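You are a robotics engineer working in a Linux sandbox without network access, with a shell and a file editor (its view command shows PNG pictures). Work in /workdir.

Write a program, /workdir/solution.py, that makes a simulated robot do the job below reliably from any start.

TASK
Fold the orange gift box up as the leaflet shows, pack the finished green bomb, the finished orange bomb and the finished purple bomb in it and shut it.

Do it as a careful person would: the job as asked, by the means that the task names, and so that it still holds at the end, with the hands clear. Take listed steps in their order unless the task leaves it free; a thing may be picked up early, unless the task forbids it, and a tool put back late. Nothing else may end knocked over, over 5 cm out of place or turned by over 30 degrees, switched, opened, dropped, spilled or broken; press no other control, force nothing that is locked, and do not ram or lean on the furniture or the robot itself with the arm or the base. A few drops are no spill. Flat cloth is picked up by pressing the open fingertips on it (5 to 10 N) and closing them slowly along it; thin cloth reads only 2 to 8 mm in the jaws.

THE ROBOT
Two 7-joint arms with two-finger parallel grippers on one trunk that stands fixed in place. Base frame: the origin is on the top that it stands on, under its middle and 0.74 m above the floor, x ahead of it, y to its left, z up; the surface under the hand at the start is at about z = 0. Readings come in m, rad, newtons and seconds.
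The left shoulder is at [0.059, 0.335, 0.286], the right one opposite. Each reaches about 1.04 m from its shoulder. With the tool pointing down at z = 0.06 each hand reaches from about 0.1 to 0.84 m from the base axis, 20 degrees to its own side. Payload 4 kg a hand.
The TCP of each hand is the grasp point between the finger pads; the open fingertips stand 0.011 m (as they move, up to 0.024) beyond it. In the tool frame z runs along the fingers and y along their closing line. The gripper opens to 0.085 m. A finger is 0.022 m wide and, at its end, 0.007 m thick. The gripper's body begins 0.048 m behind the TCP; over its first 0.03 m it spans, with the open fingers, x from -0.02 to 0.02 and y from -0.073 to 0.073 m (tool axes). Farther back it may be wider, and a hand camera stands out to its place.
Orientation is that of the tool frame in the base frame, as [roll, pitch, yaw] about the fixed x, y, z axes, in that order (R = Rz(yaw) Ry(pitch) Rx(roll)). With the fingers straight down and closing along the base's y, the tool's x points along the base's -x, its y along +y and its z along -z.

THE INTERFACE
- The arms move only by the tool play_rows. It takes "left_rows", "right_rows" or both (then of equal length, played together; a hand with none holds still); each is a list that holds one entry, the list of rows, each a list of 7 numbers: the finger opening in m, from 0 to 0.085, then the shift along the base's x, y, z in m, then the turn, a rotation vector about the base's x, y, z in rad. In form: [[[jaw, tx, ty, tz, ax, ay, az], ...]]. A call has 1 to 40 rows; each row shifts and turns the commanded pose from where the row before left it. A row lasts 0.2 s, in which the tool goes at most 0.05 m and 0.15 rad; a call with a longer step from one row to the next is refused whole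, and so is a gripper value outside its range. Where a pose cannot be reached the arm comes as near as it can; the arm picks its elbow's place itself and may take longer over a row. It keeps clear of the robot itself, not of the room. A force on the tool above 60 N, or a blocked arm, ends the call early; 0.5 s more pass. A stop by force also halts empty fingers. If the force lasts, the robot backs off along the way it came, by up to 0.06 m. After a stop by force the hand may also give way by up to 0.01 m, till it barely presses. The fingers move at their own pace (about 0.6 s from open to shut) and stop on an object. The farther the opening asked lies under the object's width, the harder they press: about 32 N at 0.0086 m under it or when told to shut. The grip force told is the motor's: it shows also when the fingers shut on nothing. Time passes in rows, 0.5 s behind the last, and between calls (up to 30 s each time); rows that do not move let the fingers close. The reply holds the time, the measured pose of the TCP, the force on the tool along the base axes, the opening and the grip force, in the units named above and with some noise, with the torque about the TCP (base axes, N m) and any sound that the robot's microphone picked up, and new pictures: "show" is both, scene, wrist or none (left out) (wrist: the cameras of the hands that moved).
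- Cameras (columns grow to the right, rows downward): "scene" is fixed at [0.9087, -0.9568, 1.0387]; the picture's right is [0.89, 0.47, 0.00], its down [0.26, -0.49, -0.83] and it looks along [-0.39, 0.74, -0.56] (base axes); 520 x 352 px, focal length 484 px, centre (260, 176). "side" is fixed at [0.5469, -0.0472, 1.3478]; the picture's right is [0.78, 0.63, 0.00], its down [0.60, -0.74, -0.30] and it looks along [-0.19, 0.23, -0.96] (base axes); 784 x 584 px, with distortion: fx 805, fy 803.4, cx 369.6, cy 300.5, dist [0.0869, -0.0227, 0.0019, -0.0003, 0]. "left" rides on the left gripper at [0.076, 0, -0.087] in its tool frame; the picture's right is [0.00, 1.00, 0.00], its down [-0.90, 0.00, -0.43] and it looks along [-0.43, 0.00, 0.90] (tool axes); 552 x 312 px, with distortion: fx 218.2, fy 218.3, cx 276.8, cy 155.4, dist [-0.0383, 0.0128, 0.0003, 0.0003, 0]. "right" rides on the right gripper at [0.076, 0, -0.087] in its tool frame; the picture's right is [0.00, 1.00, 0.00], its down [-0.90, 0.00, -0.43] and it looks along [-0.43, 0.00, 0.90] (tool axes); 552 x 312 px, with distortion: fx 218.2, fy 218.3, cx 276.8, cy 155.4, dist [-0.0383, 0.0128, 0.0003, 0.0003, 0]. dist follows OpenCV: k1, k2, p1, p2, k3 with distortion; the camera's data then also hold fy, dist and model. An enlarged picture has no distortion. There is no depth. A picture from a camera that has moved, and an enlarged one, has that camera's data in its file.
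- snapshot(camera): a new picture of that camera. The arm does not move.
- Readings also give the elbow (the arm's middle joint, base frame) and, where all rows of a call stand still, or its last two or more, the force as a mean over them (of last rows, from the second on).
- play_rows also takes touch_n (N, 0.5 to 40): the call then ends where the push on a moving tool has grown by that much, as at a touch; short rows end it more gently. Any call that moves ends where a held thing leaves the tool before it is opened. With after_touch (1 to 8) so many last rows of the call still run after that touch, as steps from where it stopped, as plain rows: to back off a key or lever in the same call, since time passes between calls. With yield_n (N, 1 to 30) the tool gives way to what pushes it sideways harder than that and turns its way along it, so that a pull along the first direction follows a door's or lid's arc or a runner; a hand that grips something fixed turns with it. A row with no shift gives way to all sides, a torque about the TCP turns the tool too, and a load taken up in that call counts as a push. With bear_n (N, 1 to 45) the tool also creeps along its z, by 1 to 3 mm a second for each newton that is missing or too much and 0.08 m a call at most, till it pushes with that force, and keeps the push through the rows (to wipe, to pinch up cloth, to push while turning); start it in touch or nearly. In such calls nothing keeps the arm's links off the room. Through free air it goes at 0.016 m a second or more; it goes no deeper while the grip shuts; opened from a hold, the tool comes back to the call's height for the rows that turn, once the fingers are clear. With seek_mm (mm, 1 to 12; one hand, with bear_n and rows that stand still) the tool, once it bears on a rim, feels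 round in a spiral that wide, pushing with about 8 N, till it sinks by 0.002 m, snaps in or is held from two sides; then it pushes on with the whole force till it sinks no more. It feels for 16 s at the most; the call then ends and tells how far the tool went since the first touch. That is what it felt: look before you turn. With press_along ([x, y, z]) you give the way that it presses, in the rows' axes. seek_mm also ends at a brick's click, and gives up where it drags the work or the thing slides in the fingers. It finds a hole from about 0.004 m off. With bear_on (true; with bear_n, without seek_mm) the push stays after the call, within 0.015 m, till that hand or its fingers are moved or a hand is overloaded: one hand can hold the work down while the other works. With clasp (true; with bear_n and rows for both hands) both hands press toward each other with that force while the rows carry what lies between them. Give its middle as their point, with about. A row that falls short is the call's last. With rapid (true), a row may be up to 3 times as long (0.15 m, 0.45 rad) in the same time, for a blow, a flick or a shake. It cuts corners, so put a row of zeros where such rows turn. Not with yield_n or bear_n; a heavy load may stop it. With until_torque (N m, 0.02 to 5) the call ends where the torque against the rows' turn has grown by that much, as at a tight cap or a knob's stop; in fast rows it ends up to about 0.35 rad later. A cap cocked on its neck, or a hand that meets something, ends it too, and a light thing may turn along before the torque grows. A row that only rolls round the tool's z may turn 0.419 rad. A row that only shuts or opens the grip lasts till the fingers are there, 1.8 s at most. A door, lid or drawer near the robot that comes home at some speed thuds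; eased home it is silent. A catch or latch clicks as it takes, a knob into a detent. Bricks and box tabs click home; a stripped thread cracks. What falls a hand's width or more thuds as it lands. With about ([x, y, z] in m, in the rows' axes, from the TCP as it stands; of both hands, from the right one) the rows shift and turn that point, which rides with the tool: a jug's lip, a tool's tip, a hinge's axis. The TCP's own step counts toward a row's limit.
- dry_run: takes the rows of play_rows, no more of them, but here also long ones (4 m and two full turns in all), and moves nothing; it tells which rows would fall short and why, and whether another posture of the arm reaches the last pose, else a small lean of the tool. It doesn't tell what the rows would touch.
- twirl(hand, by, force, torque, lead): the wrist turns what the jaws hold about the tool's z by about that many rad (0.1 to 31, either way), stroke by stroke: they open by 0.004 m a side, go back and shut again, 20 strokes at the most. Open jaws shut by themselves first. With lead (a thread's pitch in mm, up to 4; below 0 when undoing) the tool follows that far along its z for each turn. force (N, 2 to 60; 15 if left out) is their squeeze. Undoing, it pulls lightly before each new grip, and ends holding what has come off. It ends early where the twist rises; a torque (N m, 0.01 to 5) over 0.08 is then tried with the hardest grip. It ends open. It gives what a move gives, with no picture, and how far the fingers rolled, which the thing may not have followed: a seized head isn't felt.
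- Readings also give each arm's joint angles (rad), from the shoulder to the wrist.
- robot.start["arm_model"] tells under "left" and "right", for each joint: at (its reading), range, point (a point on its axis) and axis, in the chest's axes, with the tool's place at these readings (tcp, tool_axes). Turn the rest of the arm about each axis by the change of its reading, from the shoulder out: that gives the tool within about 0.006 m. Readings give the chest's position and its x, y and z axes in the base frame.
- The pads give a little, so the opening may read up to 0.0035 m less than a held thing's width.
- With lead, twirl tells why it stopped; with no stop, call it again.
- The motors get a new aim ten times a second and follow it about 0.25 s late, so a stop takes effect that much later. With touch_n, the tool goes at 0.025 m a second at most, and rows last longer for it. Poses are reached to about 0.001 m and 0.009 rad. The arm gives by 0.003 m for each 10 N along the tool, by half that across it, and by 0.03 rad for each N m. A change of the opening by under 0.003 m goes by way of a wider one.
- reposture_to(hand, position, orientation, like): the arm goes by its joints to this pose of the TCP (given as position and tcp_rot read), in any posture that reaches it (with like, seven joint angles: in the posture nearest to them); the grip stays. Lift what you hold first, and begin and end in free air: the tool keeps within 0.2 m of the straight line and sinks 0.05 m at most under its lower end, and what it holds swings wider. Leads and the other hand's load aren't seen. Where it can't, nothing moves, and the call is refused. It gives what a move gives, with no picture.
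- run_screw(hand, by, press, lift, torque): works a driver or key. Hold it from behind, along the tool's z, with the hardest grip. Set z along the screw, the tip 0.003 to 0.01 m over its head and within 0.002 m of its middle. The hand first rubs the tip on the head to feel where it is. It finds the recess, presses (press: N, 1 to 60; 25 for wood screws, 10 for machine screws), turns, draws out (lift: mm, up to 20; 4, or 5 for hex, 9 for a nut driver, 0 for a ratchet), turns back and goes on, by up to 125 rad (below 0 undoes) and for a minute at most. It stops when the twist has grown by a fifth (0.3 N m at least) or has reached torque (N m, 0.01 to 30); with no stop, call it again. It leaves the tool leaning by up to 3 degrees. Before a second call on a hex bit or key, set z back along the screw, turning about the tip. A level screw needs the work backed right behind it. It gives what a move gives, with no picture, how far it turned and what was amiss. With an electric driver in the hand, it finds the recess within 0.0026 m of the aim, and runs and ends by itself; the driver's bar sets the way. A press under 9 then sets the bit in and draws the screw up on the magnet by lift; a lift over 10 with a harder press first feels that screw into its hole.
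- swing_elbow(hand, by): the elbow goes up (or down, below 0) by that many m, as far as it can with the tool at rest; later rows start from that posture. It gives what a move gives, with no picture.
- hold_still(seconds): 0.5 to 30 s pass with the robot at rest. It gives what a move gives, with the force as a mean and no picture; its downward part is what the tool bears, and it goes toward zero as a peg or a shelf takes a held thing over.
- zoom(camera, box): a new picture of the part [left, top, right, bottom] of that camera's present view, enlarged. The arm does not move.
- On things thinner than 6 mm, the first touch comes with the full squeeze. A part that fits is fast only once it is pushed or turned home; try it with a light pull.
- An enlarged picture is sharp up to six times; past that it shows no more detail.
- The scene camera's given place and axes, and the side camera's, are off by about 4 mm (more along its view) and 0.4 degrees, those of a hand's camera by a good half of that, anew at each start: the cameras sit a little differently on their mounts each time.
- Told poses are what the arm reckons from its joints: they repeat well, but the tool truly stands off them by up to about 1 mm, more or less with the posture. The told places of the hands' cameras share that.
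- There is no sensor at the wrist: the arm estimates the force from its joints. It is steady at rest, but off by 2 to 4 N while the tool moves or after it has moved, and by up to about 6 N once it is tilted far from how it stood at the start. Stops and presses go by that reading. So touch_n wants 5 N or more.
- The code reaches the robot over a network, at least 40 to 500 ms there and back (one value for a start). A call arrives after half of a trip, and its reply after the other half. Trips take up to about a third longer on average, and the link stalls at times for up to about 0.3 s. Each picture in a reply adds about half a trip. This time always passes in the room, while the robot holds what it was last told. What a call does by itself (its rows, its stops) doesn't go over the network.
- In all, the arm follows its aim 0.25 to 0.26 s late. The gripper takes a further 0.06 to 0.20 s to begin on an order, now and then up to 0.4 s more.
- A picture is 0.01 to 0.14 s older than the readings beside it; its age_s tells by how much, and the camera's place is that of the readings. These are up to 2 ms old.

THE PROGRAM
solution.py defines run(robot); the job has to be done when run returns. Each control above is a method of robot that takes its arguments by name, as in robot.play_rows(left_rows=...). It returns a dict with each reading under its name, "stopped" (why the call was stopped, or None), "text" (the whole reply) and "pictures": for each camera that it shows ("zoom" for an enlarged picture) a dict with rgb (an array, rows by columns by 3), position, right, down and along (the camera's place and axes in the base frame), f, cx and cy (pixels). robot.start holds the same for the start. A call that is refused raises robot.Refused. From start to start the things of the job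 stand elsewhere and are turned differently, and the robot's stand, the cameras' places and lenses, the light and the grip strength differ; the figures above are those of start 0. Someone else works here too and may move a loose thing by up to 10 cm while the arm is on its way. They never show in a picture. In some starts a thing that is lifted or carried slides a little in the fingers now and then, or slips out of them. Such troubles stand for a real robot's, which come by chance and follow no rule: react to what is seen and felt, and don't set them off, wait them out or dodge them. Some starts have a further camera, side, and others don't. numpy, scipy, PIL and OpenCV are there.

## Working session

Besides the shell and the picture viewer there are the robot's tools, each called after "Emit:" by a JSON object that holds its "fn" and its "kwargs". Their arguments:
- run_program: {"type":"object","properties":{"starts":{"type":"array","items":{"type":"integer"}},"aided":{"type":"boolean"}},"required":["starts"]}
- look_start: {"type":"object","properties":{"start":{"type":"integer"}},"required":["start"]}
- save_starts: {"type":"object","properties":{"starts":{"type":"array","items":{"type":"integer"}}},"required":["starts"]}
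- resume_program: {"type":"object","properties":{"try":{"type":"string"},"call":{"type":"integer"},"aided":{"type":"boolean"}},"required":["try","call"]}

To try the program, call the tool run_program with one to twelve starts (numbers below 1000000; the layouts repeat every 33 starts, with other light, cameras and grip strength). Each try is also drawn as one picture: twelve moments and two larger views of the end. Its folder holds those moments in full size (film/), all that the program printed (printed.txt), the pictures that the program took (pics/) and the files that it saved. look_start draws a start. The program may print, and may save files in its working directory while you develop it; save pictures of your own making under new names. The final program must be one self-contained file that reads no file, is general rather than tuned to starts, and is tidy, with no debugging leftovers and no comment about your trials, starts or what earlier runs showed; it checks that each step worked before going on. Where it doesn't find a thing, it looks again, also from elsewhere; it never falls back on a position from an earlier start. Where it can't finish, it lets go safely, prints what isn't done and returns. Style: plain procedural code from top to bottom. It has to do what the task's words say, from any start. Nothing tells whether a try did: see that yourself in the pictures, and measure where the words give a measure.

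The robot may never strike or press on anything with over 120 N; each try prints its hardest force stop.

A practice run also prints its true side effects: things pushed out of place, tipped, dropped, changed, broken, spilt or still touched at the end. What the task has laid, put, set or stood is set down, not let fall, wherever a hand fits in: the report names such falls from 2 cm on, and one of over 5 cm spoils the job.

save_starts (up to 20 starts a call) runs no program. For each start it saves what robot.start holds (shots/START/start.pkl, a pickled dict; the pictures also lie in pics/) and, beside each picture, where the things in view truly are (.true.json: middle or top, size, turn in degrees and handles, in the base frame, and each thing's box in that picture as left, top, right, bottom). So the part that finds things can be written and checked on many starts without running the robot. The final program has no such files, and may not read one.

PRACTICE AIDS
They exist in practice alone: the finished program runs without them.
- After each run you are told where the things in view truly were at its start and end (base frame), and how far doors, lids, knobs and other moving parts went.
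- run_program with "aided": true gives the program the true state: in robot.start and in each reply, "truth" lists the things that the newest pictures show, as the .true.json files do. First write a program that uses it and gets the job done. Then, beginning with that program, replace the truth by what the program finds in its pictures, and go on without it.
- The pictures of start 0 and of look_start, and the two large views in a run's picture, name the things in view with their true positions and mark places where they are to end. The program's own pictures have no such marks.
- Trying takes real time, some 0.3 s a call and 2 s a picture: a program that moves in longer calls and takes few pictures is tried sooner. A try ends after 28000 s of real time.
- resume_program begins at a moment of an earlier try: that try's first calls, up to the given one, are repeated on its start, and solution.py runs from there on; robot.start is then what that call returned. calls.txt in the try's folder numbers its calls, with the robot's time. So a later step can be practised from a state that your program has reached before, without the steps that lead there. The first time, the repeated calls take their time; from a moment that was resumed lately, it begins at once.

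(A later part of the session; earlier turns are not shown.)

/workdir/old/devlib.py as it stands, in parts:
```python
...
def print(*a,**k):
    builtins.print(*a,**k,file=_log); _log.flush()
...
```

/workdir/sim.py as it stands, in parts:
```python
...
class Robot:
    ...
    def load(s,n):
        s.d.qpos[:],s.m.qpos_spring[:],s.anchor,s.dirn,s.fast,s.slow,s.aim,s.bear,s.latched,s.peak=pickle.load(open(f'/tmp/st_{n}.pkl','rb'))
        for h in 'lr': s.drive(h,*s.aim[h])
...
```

```bash
cd /workdir; cat src/a_core.py src/d_fold.py
```

```text
import re
from types import SimpleNamespace

import cv2
import numpy as np
from scipy import ndimage, optimize
from scipy.spatial.transform import Rotation

HANDS = ('left', 'right')
SHOULDER = {'left': np.array([60., 330., 286.]), 'right': np.array([60., -330., 286.])}
WRIST_BACK = 309.5

# The robot, its latest readings, the hands' commanded poses and what is known of the scene.
S = SimpleNamespace(robot=None, last=None, aim={}, clicked=False, box=None)


class Failed(Exception):
    """A step could not be done."""


# ---------------------------------------------------------------- geometry (mm and degrees)

def sin(a):
    return np.sin(np.radians(a))


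def cos(a):
    return np.cos(np.radians(a))


def angle_of(x, y):
    return np.degrees(np.arctan2(y, x))


def wrap(a):
    return (a + 180) % 360 - 180


def turn(x=0., y=0., z=0.):
    return Rotation.from_rotvec([x, y, z], degrees=True).as_matrix()


def pointing_down(yaw):
    return np.array([[cos(yaw), sin(yaw), 0], [sin(yaw), -cos(yaw), 0], [0, 0, -1.]])


def to_world(points, box=None):
    x, y, yaw = S.box if box is None else box
    return np.asarray(points, float) @ turn(z=yaw).T + [x, y, 0]


def to_box(points, box=None):
    x, y, yaw = S.box if box is None else box
    return (np.asarray(points, float) - [x, y, 0]) @ turn(z=yaw)


def tip_length(gap):
    """How far the fingertips stand beyond the TCP."""
    return 24 - np.sqrt(57 ** 2 - 5 ** 2) + np.sqrt(57 ** 2 - (gap / 2 - 5) ** 2)


def world_pose(point, axes, gap=0., x=0., y=0.):
    """The pose (TCP, axes, opening) that puts the point (x, y) of the fingertips' plane at `point`."""
    return np.asarray(point, float) - axes @ [x, y, tip_length(gap)], axes, gap


def at(side, X, Y, Z, yaw=-90, lean=0, fwd=0, gap=0, x=0, y=0):
    """A pose in the box's frame, mirrored for side -1; the hand leans outward by `lean` and to the front by `fwd`."""
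    axes = turn(z=S.box[2]) @ turn(y=side * lean) @ turn(x=fwd) @ pointing_down(yaw if side > 0 else 180 - yaw)
    return world_pose(to_world([side * X, Y, Z]), axes, gap, x, side * y)


def backed(pose, distance):
    """The pose drawn back along the fingers."""
    return pose[0] - distance * pose[1][:, 2], pose[1], pose[2]


def shifted(pose, dx=0., dy=0., dz=0., gap=None):
    return pose[0] + [dx, dy, dz], pose[1], pose[2] if gap is None else gap


# ---------------------------------------------------------------- motion

def measured(hand):
    axes = Rotation.from_euler('xyz', S.last[hand + '_tcp_rot']).as_matrix()
    return 1000 * np.array(S.last[hand + '_position']), axes, 1000 * S.last[hand + '_finger_gap']


def tip(hand):
    """Where the fingertips' middle is, in the box's frame."""
    place, axes, gap = measured(hand)
    return to_box(place + axes[:, 2] * tip_length(gap))


def force(hand):
    return np.array(S.last[hand + '_contact_force']) @ turn(z=S.box[2])


def sync(hand):
    place, axes, gap = measured(hand)
    S.aim[hand] = place, axes, S.aim[hand][2] if hand in S.aim else min(max(gap, 0), 85)


def split(hand, pose):
    """A pose's tilt (a rotation vector) and yaw, the yaw unwound as the wrist has to hold it."""
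    place, axes, _ = pose
    yaw = angle_of(axes[0, 0] - axes[1, 1], axes[1, 0] + axes[0, 1])
    reach = place - WRIST_BACK * axes[:, 2] - SHOULDER[hand]
    outward = angle_of(reach[0], reach[1])
    tilt = Rotation.from_matrix(axes @ pointing_down(yaw).T).as_rotvec(degrees=True)
    return tilt, outward + wrap(yaw - outward)


def rows_for(keys, step):
    """Rows that take the hands through keys: dicts of hand -> pose, with 'rows' for a least number of rows."""
    hands = [hand for hand in HANDS if any(hand in key for key in keys)]
    rows, owners = {hand: [] for hand in hands}, []
    now = {hand: S.aim[hand] for hand in hands}
    for index, key in enumerate(keys):
        count, ends = key.get('rows', 1), {}
        for hand in hands:
            a, b = now[hand], key.get(hand, now[hand])
            (tilt_a, yaw_a), (tilt_b, yaw_b) = split(hand, a), split(hand, b)
            ends[hand] = a, b, tilt_a, tilt_b, yaw_a, yaw_b
            swing = np.linalg.norm(tilt_b - tilt_a) + abs(yaw_b - yaw_a)
            count = max(count, int(np.ceil(max(np.linalg.norm(b[0] - a[0]) / key.get('step', step), swing / 8) - 1e-6)))
        for hand in hands:
            a, b, tilt_a, tilt_b, yaw_a, yaw_b = ends[hand]
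            before = a[1]
            for t in np.arange(1, count + 1) / count:
                axes = turn(*(tilt_a + t * (tilt_b - tilt_a))) @ pointing_down(yaw_a + t * (yaw_b - yaw_a))
                gap = np.clip(a[2] + t * (b[2] - a[2]), 0, 85)
                spin = Rotation.from_matrix(axes @ before.T).as_rotvec()
                rows[hand].append([float(v) for v in (gap / 1000, *(b[0] - a[0]) / count / 1000, *spin)])
                before = axes
            now[hand] = b
        owners += [index] * count
    return rows, now, owners


def play(keys, step=40, carrying=False, **options):
    """Move through the keys. Returns whether a touch (or the loss of what is carried) ended the move; fails on other stops."""
    rows, ends, owners = rows_for(keys, step)
    for first in range(0, len(owners), 40):
        S.last = S.robot.play_rows(**{hand + '_rows': [rows[hand][first:first + 40]] for hand in rows}, **options)
        dbg_note(S.last)
        S.clicked |= 'click' in S.last['text']
        why = S.last['stopped'] or ('a pose is out of reach' if 'short by' in S.last['text'] else None)
        if not why:
            continue
        dbg_stop(why)
        for hand in rows:
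            sync(hand)
        if 'held thing' in why and not carrying:
            row = re.search(r'row (\d+)', why)
            done = owners[min(first + (int(row.group(1)) - 1 if row else 0), len(owners) - 1)]
            goals = {hand: pose for key in keys[:done + 1] for hand, pose in key.items() if hand in HANDS}
            return play([{**keys[done], **goals}] + keys[done + 1:], step, **options)
        if 'held thing' in why or 'changed by' in why:
            return True
        raise Failed(why)
    S.aim.update(ends)
    return False


def move(hand, poses, **options):
    """Move one hand through poses; a pair (pose, n) takes n rows at least."""
    return play([{hand: p[0], 'rows': p[1]} if len(p) == 2 else {hand: p} for p in poses], **options)


def wait(seconds):
    S.last = S.robot.hold_still(seconds=seconds)
    dbg_note(S.last)


def touch(hand, pose, newtons=6):
    """Creep toward the pose until something is felt; tells whether it was."""
    return move(hand, [pose], step=2, touch_n=newtons)


def hold_down(hand, pose, newtons=35):
    """Press the card onto the table at this pose, and keep pressing while the other hand works."""
    move(hand, [backed(pose, 16)])
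    if not touch(hand, backed(pose, -12)):
        raise Failed('the card was not felt under the hand')
    still = [[S.aim[hand][2] / 1000] + [0.] * 6] * 6
    S.last = S.robot.play_rows(**{hand + '_rows': [still]}, bear_n=newtons, bear_on=True, press_along=[0, 0, -1])
    sync(hand)


def let_up(hand, rise=40):
    """Take a pressing hand off the card."""
    move(hand, [(shifted(S.aim[hand], dz=rise), 3)])
    sync(hand)
    move(hand, [(S.aim[hand], 1)])


def begin(robot):
    S.robot, S.last, S.aim = robot, robot.start, {}
    for hand in HANDS:
        sync(hand)


# ---------------------------------------------------------------- folding

def lift_edge(hand, edge, length, top, squeeze):
    """Crease a flat flap by pressing a fingertip against its end and raising it by `top` degrees.

    edge(r, z) is the pose with the finger's side r from the crease and z over the table."""
    move(hand, [edge(length + 8, 30), edge(length + 8, 12)])
    level = np.clip(tip(hand)[2], -2.5, 2) if touch(hand, edge(length + 8, -6)) else 0
    dbg('touched', hand)
    r = length - squeeze
    for stage, rest in ((14, 4), (top, 0.35 * top)):
        arc = [edge(r * cos(a), level + r * sin(a)) for a in np.arange(2, stage + 1, 2)]
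        move(hand, [(edge(length + 6, level - 1.5), 2), (edge(r, level - 1.5), 5), (edge(r, level + 1), 2)] + arc + [(arc[-1], 8)])
        dbg('lifted', hand)
        move(hand, arc[-2:int(rest / 2) - 2:-1] + [(edge(length + 8, level + r * sin(rest)), 6), edge(length + 8, level + 3)])
        dbg('rest', hand)


def holding(side, X):
    return at(-side, X, 0, 0, yaw=0, lean=25, gap=72)


def crease_walls(side, far, near):
    """Lift the front wall by its edge, then curl the floor up by it, which creases the back wall."""
    def edge(r, z):
        return at(side, -40, -51 - r, z, fwd=1.5, x=-11)

    def curl(floor):
        wall = 18 + 1.25 * floor
        overlap = np.interp(floor, [0, 20], [16, 22])
        return edge(102 * cos(floor) - 102 + 66 * cos(wall), max(102 * sin(floor) + 68 * sin(wall) - overlap, 4))

    hold = at(side, -30, 100, 0, yaw=0, lean=30)
    play([{far: shifted(hold, dz=100), near: edge(76, 100)}])
    hold_down(far, hold)
    lift_edge(near, edge, 68, 46, 6)
    dbg('creased', near)
    path = [curl(a) for a in range(0, 58, 3)]
    move(near, [edge(76, 4)] + path)
    dbg('curled', near)
    move(near, path[:6:-2] + [edge(75, 100)])
    dbg('uncurled', near)
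    let_up(far)


def raise_back_wall(side, pusher):
    """Stand the back wall up by the root of the lid's wing, then fold it far over so that it stays upright."""
    def push(X, Y, Z, back=0):
        return at(side, X, Y, Z, 180, 10, -back, y=-7)

    def by_wing(a):
        if a <= 80:
            return push(110, 51 + 164 * cos(a), 160 * sin(a) - 24)
        return push(110, 52 + 136 * cos(a), 2 + 136 * sin(a))

    def by_wall(a):
        return push(50, 52 + 52 * cos(a), 2 + 52 * sin(a), np.interp(a, [110, 150], [20, 10]))

    move(pusher, [push(112, 226, 150), push(110, 226, 16)] + [by_wing(a) for a in range(14, 123, 4)])
    dbg('wing', pusher)
    behind = [push(112, 222, 110), push(112, 222, 30), push(60, 215, 30), push(50, 150, 35, 5), push(50, 100, 45, 15), by_wall(90)]
    move(pusher, [by_wing(a) for a in range(114, 49, -8)] + behind[:3])
    dbg('behind', pusher)
    dbg_view(az=-10)
    move(pusher, behind[3:] + [by_wall(a) for a in range(95, 131, 5)], step=12)
    dbg('130', pusher)
    move(pusher, [by_wall(a) for a in range(132, 160, 3)])
    dbg('over', pusher)
    wait(22)
    dbg('held', pusher)
    dbg_view(az=-10)
    move(pusher, [by_wall(a) for a in range(156, 90, -6)] + behind[:2:-1] + [push(60, 170, 130), push(220, 170, 150)])
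    dbg('back wall', pusher)


def raise_front_wall(side, pusher):
    def push(a):
        along = 52 * cos(a) if a > 90 else 65 * cos(a)
        height = 2 + 52 * sin(a) if a > 90 else max(68 * sin(a) - 16, 4)
        return at(side, 30, -52 - along, height, fwd=np.interp(a, [90, 150], [0, 12]), x=-11)

    move(pusher, [at(side, 220, -60, 150), at(side, 60, -132, 110, x=-11), at(side, 30, -132, 40, x=-11), at(side, 30, -132, 4, x=-11)]
         + [push(a) for a in range(12, 141, 6)] + [push(a) for a in range(140, 159, 3)])
    dbg('over', pusher)
    wait(22)
    dbg('held', pusher)
    dbg_view(az=-10)
    move(pusher, [push(a) for a in range(160, 60, -12)])
    dbg('front wall', pusher)


def fold_ear(side, hand, end, top=165):
    """Sweep the ear of the back (end 1) or front (end -1) wall into the box and press it over."""
    def pose(X, Y, fwd):
        return at(side, X, end * Y, 15, lean=50, fwd=fwd if end > 0 else 0)

    def push(a):
        along, off = np.interp(a, [-30, 0, 30, 80, 150], [45, 40, 38, 31, 36]), 11 * abs(cos(a)) + 4.5 * abs(sin(a)) + 1.25
        return pose(104 + along * cos(a) + off * sin(a), 51 - along * sin(a) + off * cos(a), np.interp(a, [0, 60], [32, 24]))

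    move(hand, [pose(185, 20, 22), pose(180, 90, 32), pose(150, 106, 32)] + [push(a) for a in range(-45, top + 1, 15)])
    wait(6)
    dbg('ear', hand)
    dbg_view(100 * side, 0, 40, 120, az=-20, el=60)
    move(hand, [push(a) for a in range(top - 15, 60, -20)] + [pose(185, 20, 22)])
    dbg('ear in', hand)


def square_walls(side, hand):
    """Push the front and back walls upright, which lowers the ears' top edges."""
    def pose(X, Y, Z):
        return at(side, X, Y, Z, lean=50, fwd=12)

    move(hand, [pose(150, -50, 50), pose(135, -95, 50), pose(92, -85, 50), (pose(92, -60, 50), 6), (pose(92, -60, 50), 10), (pose(92, -85, 50), 5),
                pose(150, -85, 60), pose(190, 0, 125), pose(190, 110, 125), pose(140, 110, 125), (pose(140, 53, 125), 12), (pose(140, 53, 125), 10)])
    dbg('square', hand)
    move(hand, [(pose(140, 85, 125), 8), pose(195, 85, 125), pose(220, -10, 110)])
    dbg('squared', hand)


def raise_side(side, hand):
    """Stand a side flap up and leave the fingertip behind its upper end."""
    move(hand, [at(side, 240, -25, 110, 180)])
    lift_edge(hand, lambda r, z: at(side, 107 + r, -22, z, 180, lean=-1.5, x=11), 141.5, 46, 7)
    move(hand, [at(side, 280, -20, 50, -135), at(side, 272, -10, 10)])
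    dbg('creased', hand)
    move(hand, [at(side, 107 + 137 * cos(a), -10, max(137 * sin(a) - 22, 6), y=13) for a in range(8, 89, 4)])
    dbg('edge', hand)


def roll_side(side, hand):
    """Roll a raised side flap's inner wall over the ears until its tab sits in the slot."""
    def rolling(roll):
        """The inner finger bears on the inner wall; from 90 degrees on the outer one backs the outer wall."""
        d = np.interp(roll, [0, 90, 150, 180], [42, 44, 44, 35])
        X = 107 - 5.9 * sin(roll / 2) - d * sin(roll) + 1.25 * cos(roll)
        Z = 69.75 + 5.9 * cos(roll / 2) + d * cos(roll) + 1.25 * sin(roll)
        lean = np.interp(roll, [0, 30, 80, 145, 175], [0, 0, 28, 8, 0])
        corner = np.interp(roll + lean, [0, 45, 70, 90, 110], [13, 11, 7, 4, 0])
        gap = np.interp(roll, [0, 40, 80], [0, 70, 76]) if roll <= 80 else (108.5 + np.interp(roll, [80, 120], [10, 0]) - X) / cos(lean)
        return at(side, X, -10, Z, lean=lean, gap=gap, y=gap / 2 + corner)

    for rolls in (range(10, 81, 10), range(90, 121, 10), range(130, 151, 5), range(155, 166, 5), range(170, 181, 5)):
        move(hand, [rolling(a) for a in rolls])
        dbg('roll', hand)
    move(hand, [(at(side, 104, -10, 35, gap=5), 5)])
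    dbg('pinch', hand)
    move(hand, [(at(side, 104, -10, 26, gap=5), 5)])
    dbg('down', hand)
    move(hand, [(at(side, 104, -10, 17, gap=5), 5)])
    dbg('down', hand)
    move(hand, [(at(side, 104, -10, 26, gap=26), 3), at(side, 104, -10, 110, gap=26)])
    dbg('off', hand)
```

```bash
cd /workdir; cat src/f_shut.py src/dev.py t4.py e9.py mk.sh last.sh loc.py
```

```text
# ---------------------------------------------------------------- shutting

def hold_side_wall(side, hand):
    """Press on a side wall's outer edge with both fingertips, clear of the lid's way."""
    pose = at(side, 108, -16, 71, yaw=0, lean=27, gap=50, x=-3)
    move(hand, [shifted(backed(pose, 60), dz=20)])
    hold_down(hand, pose, 36)
    dbg('hold', hand)


def fold_wing(side, hand, top=175):
    """Sweep a wing of the lid forward and press it over, so that it stays turned inward."""
    def pose(X, Y):
        return at(side, X, Y, 112, lean=52, fwd=10)

    def push(a):
        along, off = 47, 11 * abs(cos(a)) + 4.5 * abs(sin(a)) + 1.25
        return pose(96.3 + along * cos(a) + off * sin(a), 51 - along * sin(a) + off * cos(a))

    move(hand, [pose(200, 0), pose(195, 95), pose(150, 95)] + [push(a) for a in range(-20, top + 1, 13)])
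    wait(5)
    dbg('wing', hand)
    dbg_view(60 * side, 0, 100, 140, az=-70, el=50)
    move(hand, [push(a) for a in range(top - 13, 70, -13)] + [pose(200, -10)])
    dbg('wing in', hand)


def shut_lid(side, hand):
    """Lay the lid down, crease its tuck over the front wall, then lift it, slip the tuck in and press it home."""
    def on_tuck(lid, tuck, s=48):
        """The fingertip on the tuck's outer face, s from its crease."""
        a = lid + tuck
        fwd = np.interp(a, [60, 150], [0, 22])
        Y = 51 - 98.9 * sin(lid) - s * sin(a) + 1.25 * cos(a)
        Z = 69.45 + 98.9 * cos(lid) + s * cos(a) + 1.25 * sin(a)
        return at(side, 0, Y, Z, fwd=fwd, x=11 * np.clip((90 - a + fwd) / 15, -1, 1))

    move(hand, [at(side, 200, -40, 260), at(side, 0, -20, 260), at(side, 0, 100, 260), on_tuck(-12, 0)])
    move(hand, [on_tuck(a, 3) for a in range(-8, 88, 5)])
    dbg('down', hand)
    dbg_view(0, 0, 70, 150, az=0, el=10)
    move(hand, [on_tuck(88 - t * 0.08, t) for t in range(8, 93, 6)])
    dbg('over', hand)
    dbg_view(0, 0, 70, 150, az=0, el=10)
    wait(10)

    def grazing(lid, Y, s=44):
        return on_tuck(lid, 180 - np.degrees(np.arcsin((51 - Y - 98.9 * sin(lid)) / 64)) - lid, s)

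    move(hand, [grazing(a, -56, 48) for a in range(80, 45, -3)])
    dbg('up', hand)
    dbg_view(0, 0, 70, 150, az=0, el=10)
    move(hand, [(grazing(46, -40), 5)])
    dbg('in', hand)
    dbg_view(0, 0, 70, 150, az=0, el=10)
    move(hand, [grazing(a, -40) for a in range(48, 62, 2)])
    dbg('tucked', hand)
    dbg_view(0, 0, 70, 150, az=0, el=10)
    move(hand, [(at(side, 0, -80, 85, fwd=22), 5), at(side, 0, -70, 150), at(side, 0, -15, 150)])
    dbg('off', hand)
    move(hand, [at(side, 0, 51 - 84 * sin(a) + 1.25 * cos(a), 70.7 + 84 * cos(a), x=11 * np.clip((90 - a) / 15, 0, 1)) for a in range(44, 95, 3)])
    dbg('shut', hand)
    wait(15)
    move(hand, [(at(side, 0, -33, 95), 12), at(side, 0, -33, 150)])
    dbg('released', hand)
    dbg_view(0, 0, 70, 150, az=-40, el=20)
# ---- development only
import builtins
np.set_printoptions(precision=1,suppress=True,linewidth=200)
_log=open('log.txt','w'); T={}; CAM={}
def log(*a): builtins.print(*a,file=_log); _log.flush()
def dbg_note(r):
    for l in (r.get('text') or '').split('\n'):
        if 'click' in l or 'thud' in l or 'crack' in l: log('  SOUND',l[:200])
    t=r.get('truth')
    if t:
        if isinstance(t,dict): t=t.get('things',t)
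        for x in t: T[x['name'].replace('orange gift box ','')]=x
    return r
def dbg_stop(why):
    if 'changed by' not in why or 'other arm' in why: log('  STOP',why[:200], [l for l in S.last['text'].split('\n') if 'short' in l][0][:300] if 'reach' in why else '')
def A(): return {''.join(w[0] for w in k.split()).upper():v['now'] for k,v in T.items() if 'now' in v}
def brief():
    if 'orange gift box' not in T: return ''
    b=T['orange gift box']
    return f"[{b['centre'][0]*1000:.0f} {b['centre'][1]*1000:.0f} {b['yaw']:.0f}"+(f" t{b['tilt']}" if b['tilt'] else '')+'] '+' '.join(f'{k}={v:.0f}' for k,v in sorted(A().items()) if abs(v)>1.5)
def dbg(t,h=None,q=False):
    s=''
    if h:
        s=f"{h[0]} {tip(h).round(0)} F{force(h).round(0)} g{measured(h)[2]:.0f}".replace('. ',' ').replace('.]',']')
        if q: s+=' q'+str(np.degrees(S.last[h+'_joint angles']).round().astype(int))
    log(t,' '.join(s.split()),brief())
def true_box():
    t=T['orange gift box']; S.box=np.array([t['centre'][0]*1000,t['centre'][1]*1000,t['yaw']],float)
def dbg_all():
    r=dbg_note(S.robot.snapshot(camera='side')); CAM['side']=r['pictures']['side']
def dbg_look(X=0,Y=0,Z=60,half=200,cam='scene'):
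    if cam not in CAM: CAM[cam]=(S.robot.start.get('pictures') or {}).get(cam) or S.robot.snapshot(camera=cam)['pictures'][cam]
    c=CAM[cam]; P=to_world([X,Y,Z])/1000-c['position']; z=P@c['along']
    u=c['cx']+c['f']*(P@c['right'])/z; v=c['cy']+c['f']*(P@c['down'])/z
    H,W=c['rgb'].shape[:2]; a=half/1000*c['f']/z; b=a*H/W
    dbg_note(S.robot.zoom(camera=cam,box=[int(max(0,u-a)),int(max(0,v-b)),int(min(W,u+a)),int(min(H,v+b))]))
def dbg_view(*a,**k): pass
def dbg_save(n): pass
LOCAL=False
SIM=dict(box=(350,-191,91),packed=True,rest={k:90 for k in 'FW BW RFE RBE LFE LBE ROW RWT RIW LOW LWT LIW'.split()})
def run(robot):
    begin(robot); dbg_note(robot.start); L,R=HANDS; S.box=np.array([350,-191,91.]); dbg_all(); true_box()
    if not LOCAL:
        for k in list(T):
            if k.endswith('wall') and 'outer' in k or 'inner' in k or 'top' in k: T.pop(k)
    play([{L:at(1,220,-80,200),R:at(-1,220,-80,200)}])
    hold_side_wall(-1,R); dbg_all(); true_box(); fold_wing(1,L)
    let_up(R,30); move(R,[at(-1,200,-40,130,lean=30)])
    hold_side_wall(1,L); dbg_all(); true_box(); fold_wing(-1,R); dbg_all(); true_box(); dbg_save('wings')
    shut_lid(-1,R); let_up(L,30); dbg_all(); dbg('end'); dbg_look(0,0,50,150)
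def inside(side,hand,X,gap,lean,Y=3):
    p=at(-side,X,Y,0,lean=lean,fwd=16,gap=gap); move(hand,[backed(p,100 if tip(hand)[2]>60 else 20)]); hold_down(hand,p,42); dbg('hold',hand); dbg_all(); true_box()
def run(robot):
    begin(robot); dbg_note(robot.start); S.box=np.array([344,-185.5,91.]); L,R=HANDS
    play([{L:at(1,230,80,250),R:at(-1,35,-130,220)}])
    crease_walls(1,L,R); dbg_all(); true_box()
    play([{R:at(-1,160,-100,200),L:at(1,100,100,200,0,20)},{R:shifted(holding(1,175),dz=130),L:at(1,200,200,200)}]); hold_down(R,holding(1,175),42); dbg('hold',R,1)
    raise_back_wall(1,L); dbg_all(); true_box(); dbg_save('bw')
    raise_front_wall(1,L); dbg_all(); true_box(); dbg_save('fw'); dbg_look()
    move(L,[at(1,200,-110,50,lean=48,fwd=15)]); dbg('out',L,1)
    let_up(R); move(R,[at(-1,175,-10,30,lean=25,fwd=15,gap=50),at(-1,175,-30,100,lean=25,fwd=15,gap=50)]); inside(1,R,20,66,0)
    fold_ear(1,L,1); true_box(); fold_ear(1,L,-1); dbg_save('ears'); dbg_look(100,0,50,150)
    let_up(R,16); move(R,[backed(S.aim[R],90)]); play([{R:at(-1,185,-25,100,lean=30,fwd=16),L:at(1,185,-25,110,lean=20,fwd=16)}]); inside(-1,L,20,66,0)
    fold_ear(-1,R,1); true_box(); fold_ear(-1,R,-1); dbg_save('ears4'); dbg_look(0,0,50,150); dbg_all(); true_box()
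    move(R,[at(-1,240,-20,40,lean=20)]); let_up(L,25); inside(-1,L,36,16,4)
    roll_side(-1,R); dbg_all(); dbg('end'); dbg_look(0,0,50,150)
    let_up(L,16); move(L,[backed(S.aim[L],90),at(1,200,-30,120,fwd=10)]); inside(1,R,36,16,4)
    roll_side(1,L); dbg_all(); dbg('end'); dbg_look(0,0,50,150); dbg_save('rolled')
#!/bin/bash
# development build: sources + dev helpers + experiment
cat src/[a-y]_*.py src/dev.py "$@" > solution.py; python3 -m py_compile solution.py
#!/bin/bash
r=$(ls -d runs/* | tail -1); echo $r; cat $r/log.txt 2>/dev/null | tail -${N:-100} | cut -c1-${W:-600}; grep -A12 Traceback $r/printed.txt | tail -8
ls $r/pics/*${P:-zoom}.png 2>/dev/null| grep -v /000_ | tail -${M:-12} > /tmp/pl; [ -s /tmp/pl ] && python3 mont.py v/a.png ${1:-3} ${2:-1} $(cat /tmp/pl)
true
"""usage: python3 loc.py exp.py  - runs an experiment on the local replica; exp may define SIM=dict(...)"""
import sys,glob,time,sim,numpy as np,cv2
from mont import mont
def load(exp):
    G={}; exec(''.join(open(f).read() for f in sorted(glob.glob('src/[a-y]_*.py'))+['src/dev.py',exp]),G); G['LOCAL']=True
    S=G['S']; ims=[]; labs=[]; G['IMS']=ims,labs; lab=['']
    def log(*a):
        if G.get('QUIET'): return
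        c=S.robot.contacts(); lab[0]=str(a[0]); print(*a,'|',c) if not G.get('NOCON') else print(*a)
    def look(X=0,Y=0,Z=60,half=200,cam=None,az=-60,el=25):
        if not G.get('QUIET'): ims.append(S.robot.draw(G['to_world']([X,Y,Z]),half,S.box[2]+az,el)); labs.append(lab[0])
    G.update(log=log,dbg_look=look,dbg_view=look,dbg_all=lambda:None,dbg_save=lambda n:S.robot.save(n)); return G
if __name__=='__main__':
    G=load(sys.argv[1]); t=time.time()
    try:
        if 'local' in G: G['local'](sim)
        else: G['run'](sim.Robot(**G.get('SIM',{})))
    finally:
        ims,labs=G['IMS']; print('sim %.0fs real %.0fs'%(G['S'].robot.d.time,time.time()-t))
        if ims: mont(ims,'v/b.png',min(5,len(ims)),1,labs)
```

```bash
cd /workdir; cat sim.py vis.py mont.py; cat t3.py; ls runs | tail -3; ls shots/7 shots/7/pics; python3 -c "
import json;d=json.load(open('true_poses.json'));print(d)"
```

```text
"""Local replica: box blank + two floating 2F-85 hands, with the robot's play_rows interface."""
import mujoco, numpy as np, cv2, pickle
from scipy.spatial.transform import Rotation as Rot
from scipy.spatial import ConvexHull
meshes={}
def f(v,k=1e-3): return ' '.join(f'{x*k:.6g}' for x in np.ravel(v))
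def mesh(name,pts,extra=''):
    meshes[name]=np.array(pts,float); return f'<geom name="{name}" type="mesh" mesh="{name}" {extra}/>'
def box(name,lo,hi,extra=''):
    lo,hi=np.array(lo,float),np.array(hi,float)
    return f'<geom name="{name}" type="box" pos="{f((lo+hi)/2)}" size="{f(abs(hi-lo)/2)}" {extra}/>'
CARD='class="card"'; HINGES={}
def panel(name,org,par,axis,L,shape,kids=''):
    o=np.array([*org,0.]); HINGES[name]=.4*L/208
    if len(shape)==2: g=box(name,np.array([*shape[0],-1.25])-o,np.array([*shape[1],1.25])-o,CARD)
    else: g=mesh(name,[np.array([*p,z])-o for p in shape for z in(-1.25,1.25)],CARD)
    return f'<body name="{name}" pos="{f(o-[*par,0])}"><joint name="{name}" axis="{f(axis,1)}" stiffness="{HINGES[name]}" damping=".004" armature="2e-5"/>{g}{kids}</body>'
def blank():
    b=''
    def ears(t,n): return ''.join(panel(c+n+'E',(s*104,t*51),(0,t*51),(0,-s,0),63,[(s*x,t*y) for x,y in((104,54),(151.5,54),(151.5,102),(130,117),(104,117))]) for s,c in((1,'R'),(-1,'L')))
    b+=panel('FW',(0,-51),(0,0),(-1,0,0),208,[(-104,-119),(104,-51)],ears(-1,'F'))
    w=''.join(panel(c+'LW',(s*96.3,119.2),(0,119.2),(0,-s,0),91,[(s*x,y) for x,y in((96.3,123),(104,123),(128,129),(148,146),(158,165),(158,193),(99,214),(96.3,214))]) for s,c in((1,'R'),(-1,'L')))
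    tk=panel('TF',(0,218.1),(0,119.2),(1,0,0),188,[(s*x,y) for s in(1,-1) for x,y in((94,218.1),(94,260),(87.5,275.5),(72,282))])
    b+=panel('BW',(0,51),(0,0),(1,0,0),208,[(-104,51),(104,119.2)],ears(1,'B')+panel('L',(0,119.2),(0,51),(1,0,0),197,[(-98.5,119.2),(98.5,218.1)],w+tk))
    for s,c in((1,'R'),(-1,'L')):
        i=panel(c+'IW',(s*181.4,0),(s*175.5,0),(0,-s,0),98,[(s*181.4,49),(s*181.4,-49),(s*248.5,46),(s*248.5,-46)])
        b+=panel(c+'OW',(s*107,0),(0,0),(0,-s,0),105,[(s*107,-52.5),(s*175.5,52.5)],panel(c+'WT',(s*175.5,0),(s*107,0),(0,-s,0),105,[(s*175.5,-49),(s*181.4,49)],i))
    return box('base',(-107,-51,-1.25),(107,51,1.25),CARD)+b
def hand(h):
    Z=138.5; H='class="hand"'; o=''; eq=''
    def prism(n,yz,org,w,e=H): return mesh(n,[(x,s*(y-org[0]),z-org[1]) for y,z in yz for x in(-w,w)],e)
    for s,c in((1,'+'),(-1,'-')):
        n=h+c; J=f'axis="{s} 0 0" damping=".05" armature=".003"'
        fo=(50.2,104.9)
        o+=f'<body pos="{f((0,s*13.2,60.9-Z))}"><joint name="{n}a" range="-5 {np.degrees(th(0))}" solreflimit=".004 1" solimplimit=".99 .999 .001" {J}/>'+prism(n+'link',[(9,65),(17,57),(54,101),(46,109)],(13.2,60.9),19.5)
        o+=f'<body pos="{f((0,s*37,44))}"><joint name="{n}b" {J}/>'+box(n+'pad',(-11,s*(42.7-fo[0]),111.9-fo[1]),(11,s*(49.7-fo[0]),149.4-fo[1]),'class="hand" friction=".75"')
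        o+=prism(n+'fol',[(49.7,143),(55.5,142),(57,122),(70.7,107),(73,98),(68,93),(47,100),(49.7,112)],fo,10.5)+'</body></body>'
        o+=f'<body pos="{f((0,s*30.6,54.9-Z))}"><joint name="{n}c" {J}/>'+prism(n+'drv',[(26,49),(26,61),(68,57),(66,44)],(30.6,54.9),12)+prism(n+'cpl',[(56,51),(68,48),(73,100),(63,100)],(30.6,54.9),9)+'</body>'
        eq+=f'<joint joint1="{n}b" joint2="{n}a" polycoef="0 -1 0 0 0" solref=".004 1" solimp=".99 .999 .001"/><joint joint1="{n}c" joint2="{n}a" solref=".004 1" solimp=".99 .999 .001"/>'
    eq+=f'<joint joint1="{h}-a" joint2="{h}+a" solref=".004 1" solimp=".99 .999 .001"/>'
    a=lambda v:24-v
    o+=box(h+'palm',(-20,-38,a(115)),(20,38,a(72+16)),H)+mesh(h+'body',[(39*np.cos(t),39*np.sin(t),z) for t in np.arange(10)*.6283 for z in(a(110),a(340))],H)
    o+=box(h+'cube',(-55,-17,a(145)),(-20,17,a(105)),H)+box(h+'cam',(62,-15,a(140)),(98,15,a(103)),H)+box(h+'vis',(38,-48,a(195)),(75,48,a(150)),H)
    j=''.join(f'<joint name="{h}{k}" type="slide" axis="{ax}" stiffness="2600" damping="90"/>' for k,ax in zip('xyz',('1 0 0','0 1 0','0 0 1')))
    return f'<body name="{h}" gravcomp="1"><inertial pos="0 0 0" mass="1" diaginertia=".005 .005 .005"/>{j}<joint name="{h}r" type="ball" stiffness="33" damping="1"/>{o}</body>',eq
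def build(mu):
    meshes['bomb']=np.array([(np.sqrt(784-z*z)*np.cos(t),np.sqrt(784-z*z)*np.sin(t),z-2) for z in(-24,-15,-5,5,15,23,27.5) for t in np.arange(14)*.4488])
    hl,el=hand('l'); hr,er=hand('r'); b=blank()
    bombs=''.join(f'<body name="bomb{i}" pos="{-1-i*.1} 0 .026"><freejoint/><geom name="bomb{i}" type="mesh" mesh="bomb" mass=".045" contype="8" conaffinity="15"/></body>' for i in range(3))
    xml=f'''<mujoco><option timestep=".002" integrator="implicitfast" cone="elliptic" impratio="10" noslip_iterations="3"><flag multiccd="enable"/></option>
<default><geom solref=".005 1" solimp=".95 .99 .0005"/><default class="card"><geom density="220" friction="{mu}" contype="1" conaffinity="15"/></default><default class="hand"><geom density="30" friction=".7" contype="2" conaffinity="13"/></default></default>
<asset>{''.join(f'<mesh name="{n}" vertex="{f(v)}"/>' for n,v in meshes.items())}</asset>
<worldbody><geom name="table" type="plane" size="2 2 .1" friction="{mu}" contype="4" conaffinity="11"/><body name="base" pos="0 0 .00125"><freejoint/>{b}</body>{hl}{hr}{bombs}</worldbody><equality>{el}{er}</equality>
<actuator><position name="l" joint="l+a" kp="12" kv=".2" forcerange="-3.6 3.6"/><position name="r" joint="r+a" kp="12" kv=".2" forcerange="-3.6 3.6"/></actuator></mujoco>'''
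    return mujoco.MjModel.from_xml_string(xml)
def th(g): return np.arcsin(37/57.49)-np.arcsin((g*500-5.7)/57.49)
def gp(t): return (57.49*np.sin(np.arcsin(37/57.49)-t)+5.7)/500
NAMES=dict(FW='front wall',BW='back wall',L='lid',TF='tuck flap',**{c+k:n+' '+v for c,n in(('R','right'),('L','left')) for k,v in dict(FE='front ear',BE='back ear',LW='lid wing',OW='outer wall',WT='wall top',IW='inner wall').items()})
class Robot:
    class Refused(Exception): pass
    def __init__(s,box=(344,-185.5,91),rest=None,mu=.5,state=None,gain=.55,packed=False):
        s.m=m=build(mu); s.d=d=mujoco.MjData(m); s.gain=gain; s.seen={}; s.frames=[]; s.bear={}
        d.qpos[:2]=np.array(box[:2])/1000; d.qpos[3:7]=Rot.from_euler('z',box[2],degrees=True).as_quat(scalar_first=True)
        s.adr=np.array([m.joint(n).qposadr[0] for n in HINGES]); n=len(s.adr); s.anchor=np.zeros(n); s.dirn=np.zeros(n); s.fast=np.zeros(n); s.slow=np.zeros(n); s.latched=set(); s.peak=np.full(n,.175); s.jid=[m.joint(k).id for k in HINGES]; s.k=np.array(list(HINGES.values()))
        for k,v in (rest or {}).items():
            i=list(HINGES).index(k); s.fast[i]=d.qpos[s.adr[i]]=np.radians(v); s.dirn[i]=np.sign(v); s.peak[i]=abs(s.fast[i])/.58+.175
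            if k[1:]=='IW' and v==90: s.latched.add(k[0])
        m.qpos_spring[s.adr]=s.fast
        if packed:
            for i,X in enumerate((-59,0,59)):
                a=m.body(f'bomb{i}').jntadr[0]; a=m.jnt_qposadr[a]; d.qpos[a:a+3]=np.array([*box[:2],0])/1000+Rot.from_euler('z',box[2],degrees=True).apply([X/1000,.006,.0286])
        s.aim={h:[np.array([.35,y,.35]),Rot.from_matrix([[1,0,0],[0,-1,0],[0,0,-1]]),0.] for h,y in(('l',.3),('r',-.5))}
        for h in 'lr':
            s.drive(h,*s.aim[h]); a=m.joint(h+'x').qposadr[0]; d.qpos[a:a+7]=m.qpos_spring[a:a+7]
        if state: s.load(state)
        s.advance(.3); s.start=s.reply(); s.start['pictures']={}
    def save(s,n): pickle.dump((s.d.qpos,s.m.qpos_spring,s.anchor,s.dirn,s.fast,s.slow,s.aim,s.bear,s.latched,s.peak),open(f'/tmp/st_{n}.pkl','wb'))
    def load(s,n):
        s.d.qpos[:],s.m.qpos_spring[:],s.anchor,s.dirn,s.fast,s.slow,s.aim,s.bear,s.latched,s.peak=pickle.load(open(f'/tmp/st_{n}.pkl','rb'))
        for h in 'lr': s.drive(h,*s.aim[h])
    def drive(s,h,p,R,g):
        a=s.m.joint(h+'x').qposadr[0]; s.m.qpos_spring[a:a+3]=p; s.m.qpos_spring[a+3:a+7]=R.as_quat(scalar_first=True); s.d.ctrl['lr'.index(h)]=th(g)+(.3 if g<.0003 else 0)
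    def pose(s,h):
        a=s.m.joint(h+'x').qposadr[0]; q=s.d.qpos; return q[a:a+3].copy(),Rot.from_quat(q[a+3:a+7],scalar_first=True)
    def force(s,h):
        a=s.m.joint(h+'x').qposadr[0]; v=s.m.joint(h+'x').dofadr[0]; return 2600*(s.d.qpos[a:a+3]-s.m.qpos_spring[a:a+3])+90*s.d.qvel[v:v+3]
    def advance(s,t):
        m,d=s.m,s.d
        for _ in range(round(t/.02)):
            mujoco.mj_step(m,d,10); q=d.qpos[s.adr]; r=s.fast+s.slow; e=q-r; y=np.radians(10)
            rev=(e*s.dirn<-np.radians(8))|((s.dirn==0)&(abs(e)>y)); s.anchor[rev]=r[rev]; s.fast[rev]=r[rev]; s.slow[rev]=0; s.dirn[rev]=np.sign(e[rev])
            over=np.maximum((q-s.anchor)*s.dirn-y,0); s.fast=s.anchor+s.dirn*np.maximum((s.fast-s.anchor)*s.dirn,s.gain*over)
            s.slow+=s.dirn*np.maximum(s.anchor*s.dirn+(s.gain+.11)*over-(s.fast+s.slow)*s.dirn,0)*.02/12
            m.qpos_spring[s.adr]=s.fast+s.slow; s.peak=np.maximum(s.peak,abs(q)); m.jnt_stiffness[s.jid]=s.k*np.maximum(.95,.6/(.45*s.peak+.55*y))
            for c in 'RL':
                i=[list(HINGES).index(c+k) for k in('OW','WT','IW')]
                if c not in s.latched and abs(np.degrees(q[i].sum())-270)<4 and abs(np.degrees(q[i[0]])-90)<6: s.latched.add(c)
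                if c in s.latched: m.qpos_spring[s.adr[i]]=np.pi/2; m.jnt_stiffness[[m.joint(c+k).id for k in('OW','WT','IW')]]=3
        F=np.zeros(6); now={}
        for i in range(d.ncon):
            a,b=sorted(m.geom(g).name for g in d.contact[i].geom)
            if 'table' in(a,b) and a[0] not in 'lr': continue
            mujoco.mj_contactForce(m,d,i,F); now[a+':'+b]=now.get(a+':'+b,0)+F[0]
        for k,v in now.items(): s.seen[k]=max(s.seen.get(k,0),v)
    def contacts(s):
        o=' '.join(f'{k}={v:.0f}' for k,v in s.seen.items() if v>.5); s.seen={}; return o
    def reply(s,stopped=None):
        r=dict(stopped=stopped,text='',clock=s.d.time); d=s.d
        for h in('left','right'):
            p,R=s.pose(h[0]); r.update({h+'_position':p,h+'_tcp_rot':R.as_euler('xyz'),h+'_contact_force':s.force(h[0]),h+'_finger_gap':max(0,gp(d.joint(h[0]+'+a').qpos[0])),h+'_joint angles':[0]*7,h+'_grip_force':d.actuator(h[0]).force[0]/.114})
        M=d.body('base').xmat.reshape(3,3)
        r['truth']=[dict(name='orange gift box',centre=d.qpos[:3].copy(),yaw=np.degrees(np.arctan2(M[1,0],M[0,0])),tilt=int(np.degrees(np.arccos(min(1,M[2,2])))))]+[dict(name=NAMES[n],now=np.degrees(d.qpos[a])) for n,a in zip(HINGES,s.adr)]
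        return r
    def play_rows(s,left_rows=None,right_rows=None,touch_n=None,bear_n=None,bear_on=False,press_along=None,**kw):
        rows={h:r[0] for h,r in(('l',left_rows),('r',right_rows)) if r}; F0={h:s.force(h) for h in rows}; stop=None
        for h in 'lr':
            if h in rows: s.bear.pop(h,None)
            elif h not in s.bear: s.aim[h][:2]=s.pose(h); s.drive(h,*s.aim[h])
        for i in range(len(next(iter(rows.values())))):
            for k in range(10):
                for h in rows:
                    r=rows[h][i]; a=s.aim[h]; assert np.linalg.norm(r[1:4])<=.0501 and np.linalg.norm(r[4:])<=.1501
                    a[0]=a[0]+np.array(r[1:4])/10; a[1]=Rot.from_rotvec(np.array(r[4:])/10)*a[1]; a[2]+=np.clip((r[0]-a[2])/(10-k),-.0028,.0028)
                    if bear_n: u=np.array(press_along,float); a[0]=a[0]+u*np.clip(bear_n+s.force(h)@u,-20,20)*2e-5
                    s.drive(h,*a)
                s.advance(.02)
                for h in rows:
                    if np.linalg.norm(s.force(h))>60: stop='the force passed its limit'
                    if touch_n and np.linalg.norm(s.force(h)-F0[h])>touch_n: stop='force changed by'
                if stop: break
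            if stop: break
        if stop:
            for h in rows: s.aim[h][:2]=s.pose(h); s.drive(h,*s.aim[h])
        else:
            for h in rows: s.aim[h][2]=rows[h][-1][0]; s.drive(h,*s.aim[h])
        if bear_on: s.bear.update({h:1 for h in rows})
        s.advance(.5); return s.reply(stop)
    def hold_still(s,seconds): s.advance(seconds); return s.reply()
    def draw(s,centre,half,az,el,size=300):
        m,d=s.m,s.d; az,el=np.radians([az,el]); v=np.array([np.cos(az)*np.cos(el),np.sin(az)*np.cos(el),np.sin(el)]); r=np.array([-np.sin(az),np.cos(az),0]); u=np.cross(v,r)
        B=np.array([r,-u,v]); im=np.full((size,size,3),235,np.uint8); zb=np.full((size,size),-9e9); k=size/2/half; gy,gx=np.mgrid[:size,:size]
        for g in range(1,m.ngeom):
            z=m.geom_size[g]; n=m.geom(g).name
            if m.geom_type[g]==7: i=m.geom_dataid[g]; P=m.mesh_vert[m.mesh_vertadr[i]:][:m.mesh_vertnum[i]]
            elif m.geom_type[g]==5: P=np.array([(z[0]*np.cos(t),z[0]*np.sin(t),e*z[1]) for t in np.arange(12)*.5236 for e in(1,-1)])
            else: P=np.array([(a,b,c) for a in(1,-1) for b in(1,-1) for c in(1,-1)])*z
            Q=((P@d.geom_xmat[g].reshape(3,3).T+d.geom_xpos[g])*1000-centre)@B.T*k+[size/2,size/2,0]
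            col=np.array((200,120,90) if n[0]=='l' else (90,170,90) if n[0]=='r' else (160,60,160) if 'bomb' in n else (40,130,240) if n[-1] not in 'E' and n[1:]!='LW' else (40,200,240)); H=ConvexHull(Q)
            for t,e in zip(H.simplices,H.equations):
                if e[2]<.02: continue
                M=cv2.fillConvexPoly(np.zeros((size,size),np.uint8),(Q[t,:2]*16).astype(np.int32),1,shift=4)>0
                zz=np.minimum(-(e[0]*gx[M]+e[1]*gy[M]+e[3])/e[2],Q[t,2].max()); ok=zz>zb[M]; yy,xx=gy[M][ok],gx[M][ok]; zb[yy,xx]=zz[ok]; im[yy,xx]=col*(.65+.35*(e[:3]@[.3,-.6,.74]))
        im[(abs(np.diff(zb,axis=0,append=-9e9))>6*k)|(abs(np.diff(zb,axis=1,append=-9e9))>6*k)]=30
        return im
import numpy as np, cv2, json, glob
def load(f):
    c=json.load(open(f.replace('.png','.json')))
    for k in ('position','right','down','along'): c[k]=np.array(c[k])
    c['rgb']=cv2.imread(f)[:,:,::-1].copy(); return c
def proj(c,P):
    P=np.asarray(P)-c['position']; z=P@c['along']
    x=P@c['right']/z; y=P@c['down']/z
    if 'dist' in c:
        k1,k2,p1,p2,k3=c['dist']; r=x*x+y*y; s=1+k1*r+k2*r*r+k3*r**3
        x,y=x*s+2*p1*x*y+p2*(r+2*x*x),y*s+p1*(r+2*y*y)+2*p2*x*y
    return np.stack([c['cx']+c['f']*x,c['cy']+c.get('fy',c['f'])*y],-1)
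def rect(c,o,yaw,xr,yr,res,z=0.0025):
    X,Y=np.meshgrid(np.arange(xr[0],xr[1],res),np.arange(yr[1],yr[0],-res))
    cs,sn=np.cos(yaw),np.sin(yaw)
    P=np.stack([o[0]+cs*X-sn*Y,o[1]+sn*X+cs*Y,np.full_like(X,z)],-1)
    uv=proj(c,P).astype(np.float32)-.5
    return cv2.remap(c['rgb'],uv[...,0],uv[...,1],cv2.INTER_CUBIC)
import cv2,sys,numpy as np
def mont(files,out,cols=3,scale=1.0,labels=None):
    ims=[cv2.imread(f) if isinstance(f,str) else f for f in files]
    if len({i.shape for i in ims})>1: ims=[cv2.resize(i,(520,int(i.shape[0]*520/i.shape[1])),interpolation=cv2.INTER_AREA) for i in ims]
    h=max(i.shape[0] for i in ims); w=max(i.shape[1] for i in ims)
    rows=(len(ims)+cols-1)//cols
    M=np.zeros((rows*h,cols*w,3),np.uint8)
    for k,i in enumerate(ims):
        i=i.copy()
        lab=labels[k] if labels else (files[k][-28:] if isinstance(files[k],str) else str(k))
        cv2.putText(i,lab,(3,14),0,0.45,(0,255,255),1)
        M[(k//cols)*h:(k//cols)*h+i.shape[0],(k%cols)*w:(k%cols)*w+i.shape[1]]=i
    if scale!=1: M=cv2.resize(M,None,fx=scale,fy=scale,interpolation=cv2.INTER_AREA if scale<1 else cv2.INTER_CUBIC)
    cv2.imwrite(out,M)
if __name__=='__main__':
    mont(sys.argv[4:],sys.argv[1],int(sys.argv[2]),float(sys.argv[3]))
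def inside(side,hand,X,gap,lean,Y=3):
    p=at(-side,X,Y,0,lean=lean,fwd=16,gap=gap); move(hand,[backed(p,100 if tip(hand)[2]>60 else 20)]); hold_down(hand,p,42); dbg('hold',hand); dbg_all(); true_box()
def run(robot):
    begin(robot); dbg_note(robot.start); L,R=HANDS; S.box=np.array([346,-188,91.]); dbg_all(); true_box(); S.aim[L]=S.aim[L][:2]+(16,)
    let_up(L,16); move(L,[backed(S.aim[L],90),at(1,200,-30,120,fwd=10)]); inside(1,R,36,16,4); dbg_look(150,0,50,150)
    raise_side(1,L); roll_side(1,L); dbg_all(); dbg('end'); 
    let_up(R,16); move(R,[backed(S.aim[R],90)]); play([{L:at(1,220,-80,200),R:at(-1,220,-80,200)}]); dbg_all(); dbg('end'); dbg_look(0,0,80,170); dbg_look(0,0,50,150,'side')
033_start7
034_start7
035_start7
shots/7:
pics
start.pkl

shots/7/pics:
000_left.json
000_left.png
000_left.true.json
000_right.json
000_right.png
000_right.true.json
000_scene.json
000_scene.png
000_scene.true.json
000_side.json
000_side.png
000_side.true.json
[[0.3189729292717257, 0.18690376675908799, 2.015097664369824], [0.2627493160310395, -0.15590738334043913, 1.0200285241415556], [0.2285987681704354, -0.286862446222949, 1.6532140390932553], [0.39706967225618195, -0.17652854676611618, 1.0056867850590872], [0.29054900779275317, -0.2330110713656243, 1.327723809772484], [0.3389695089612798, 0.10953411625441023, 1.5320990262564151], [0.31036700942653206, -0.22643858194418862, 1.0646211496728397], [0.3435420498323421, -0.1854153145605455, 1.5875279957985284], [0.3631172382296745, -0.2294831729305377, 1.6230766105540375], [0.23112068370747113, -0.21264212921517234, 1.9564716912449076], [0.18178034451373626, -0.13483050149845838, 2.0842730324706427], [0.24635159307639384, -0.2288864737832288, 0.8541899674362934], [0.2856113977210005, -0.22290880735319482, 2.3361816410503877], [0.30875910055153144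, -0.044047684068231105, 2.0465513607269687], [0.20419724630262773, -0.10075370464092284, 1.0067081123390005], [0.2748479477459672, -0.3056660307842208, 1.18295502458458], [0.3050550899941277, -0.14806639772320906, 1.4897514308639899], [0.24298144301500937, -0.21391741690157232, 1.899559529185477], [0.14403387554763306, 0.1085095567726792, -1.6612655911534473], [0.2716058214822241, -0.18418402454587415, 1.0601539181839275], [0.262107846583776, -0.1054223275084211, 2.133073071012098], [0.2956185146382646, 0.14549486167174347, 1.7671067976570418], [0.24693539636727696, -0.14710823741199514, 2.1046324151612286], [0.2898273875625532, 0.14302950708558942, 1.2295198480033047], [0.3523825411121518, -0.1078845801154023, 2.013369306093606], [0.1675993316603363, -0.05421032265173707, 1.1863607984035724], [0.1822253392380484, -0.08169358882764906, -2.6301569056386733], [0.311505450959906, -0.1994224174828018, 2.0977452274604778], [0.1751470062761769, -0.19536355376779202, 1.0292720251252676], [0.230590722012118, -0.11152104339324427, 1.1638825478453476], [0.13882587139921218, 0.07855666647140826, -1.386089676846646], [0.25195976021520494, -0.09063786224927066, 1.3669205758708882], [0.31620714984592546, -0.10609251386118061, 1.1627054568704092]]
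```

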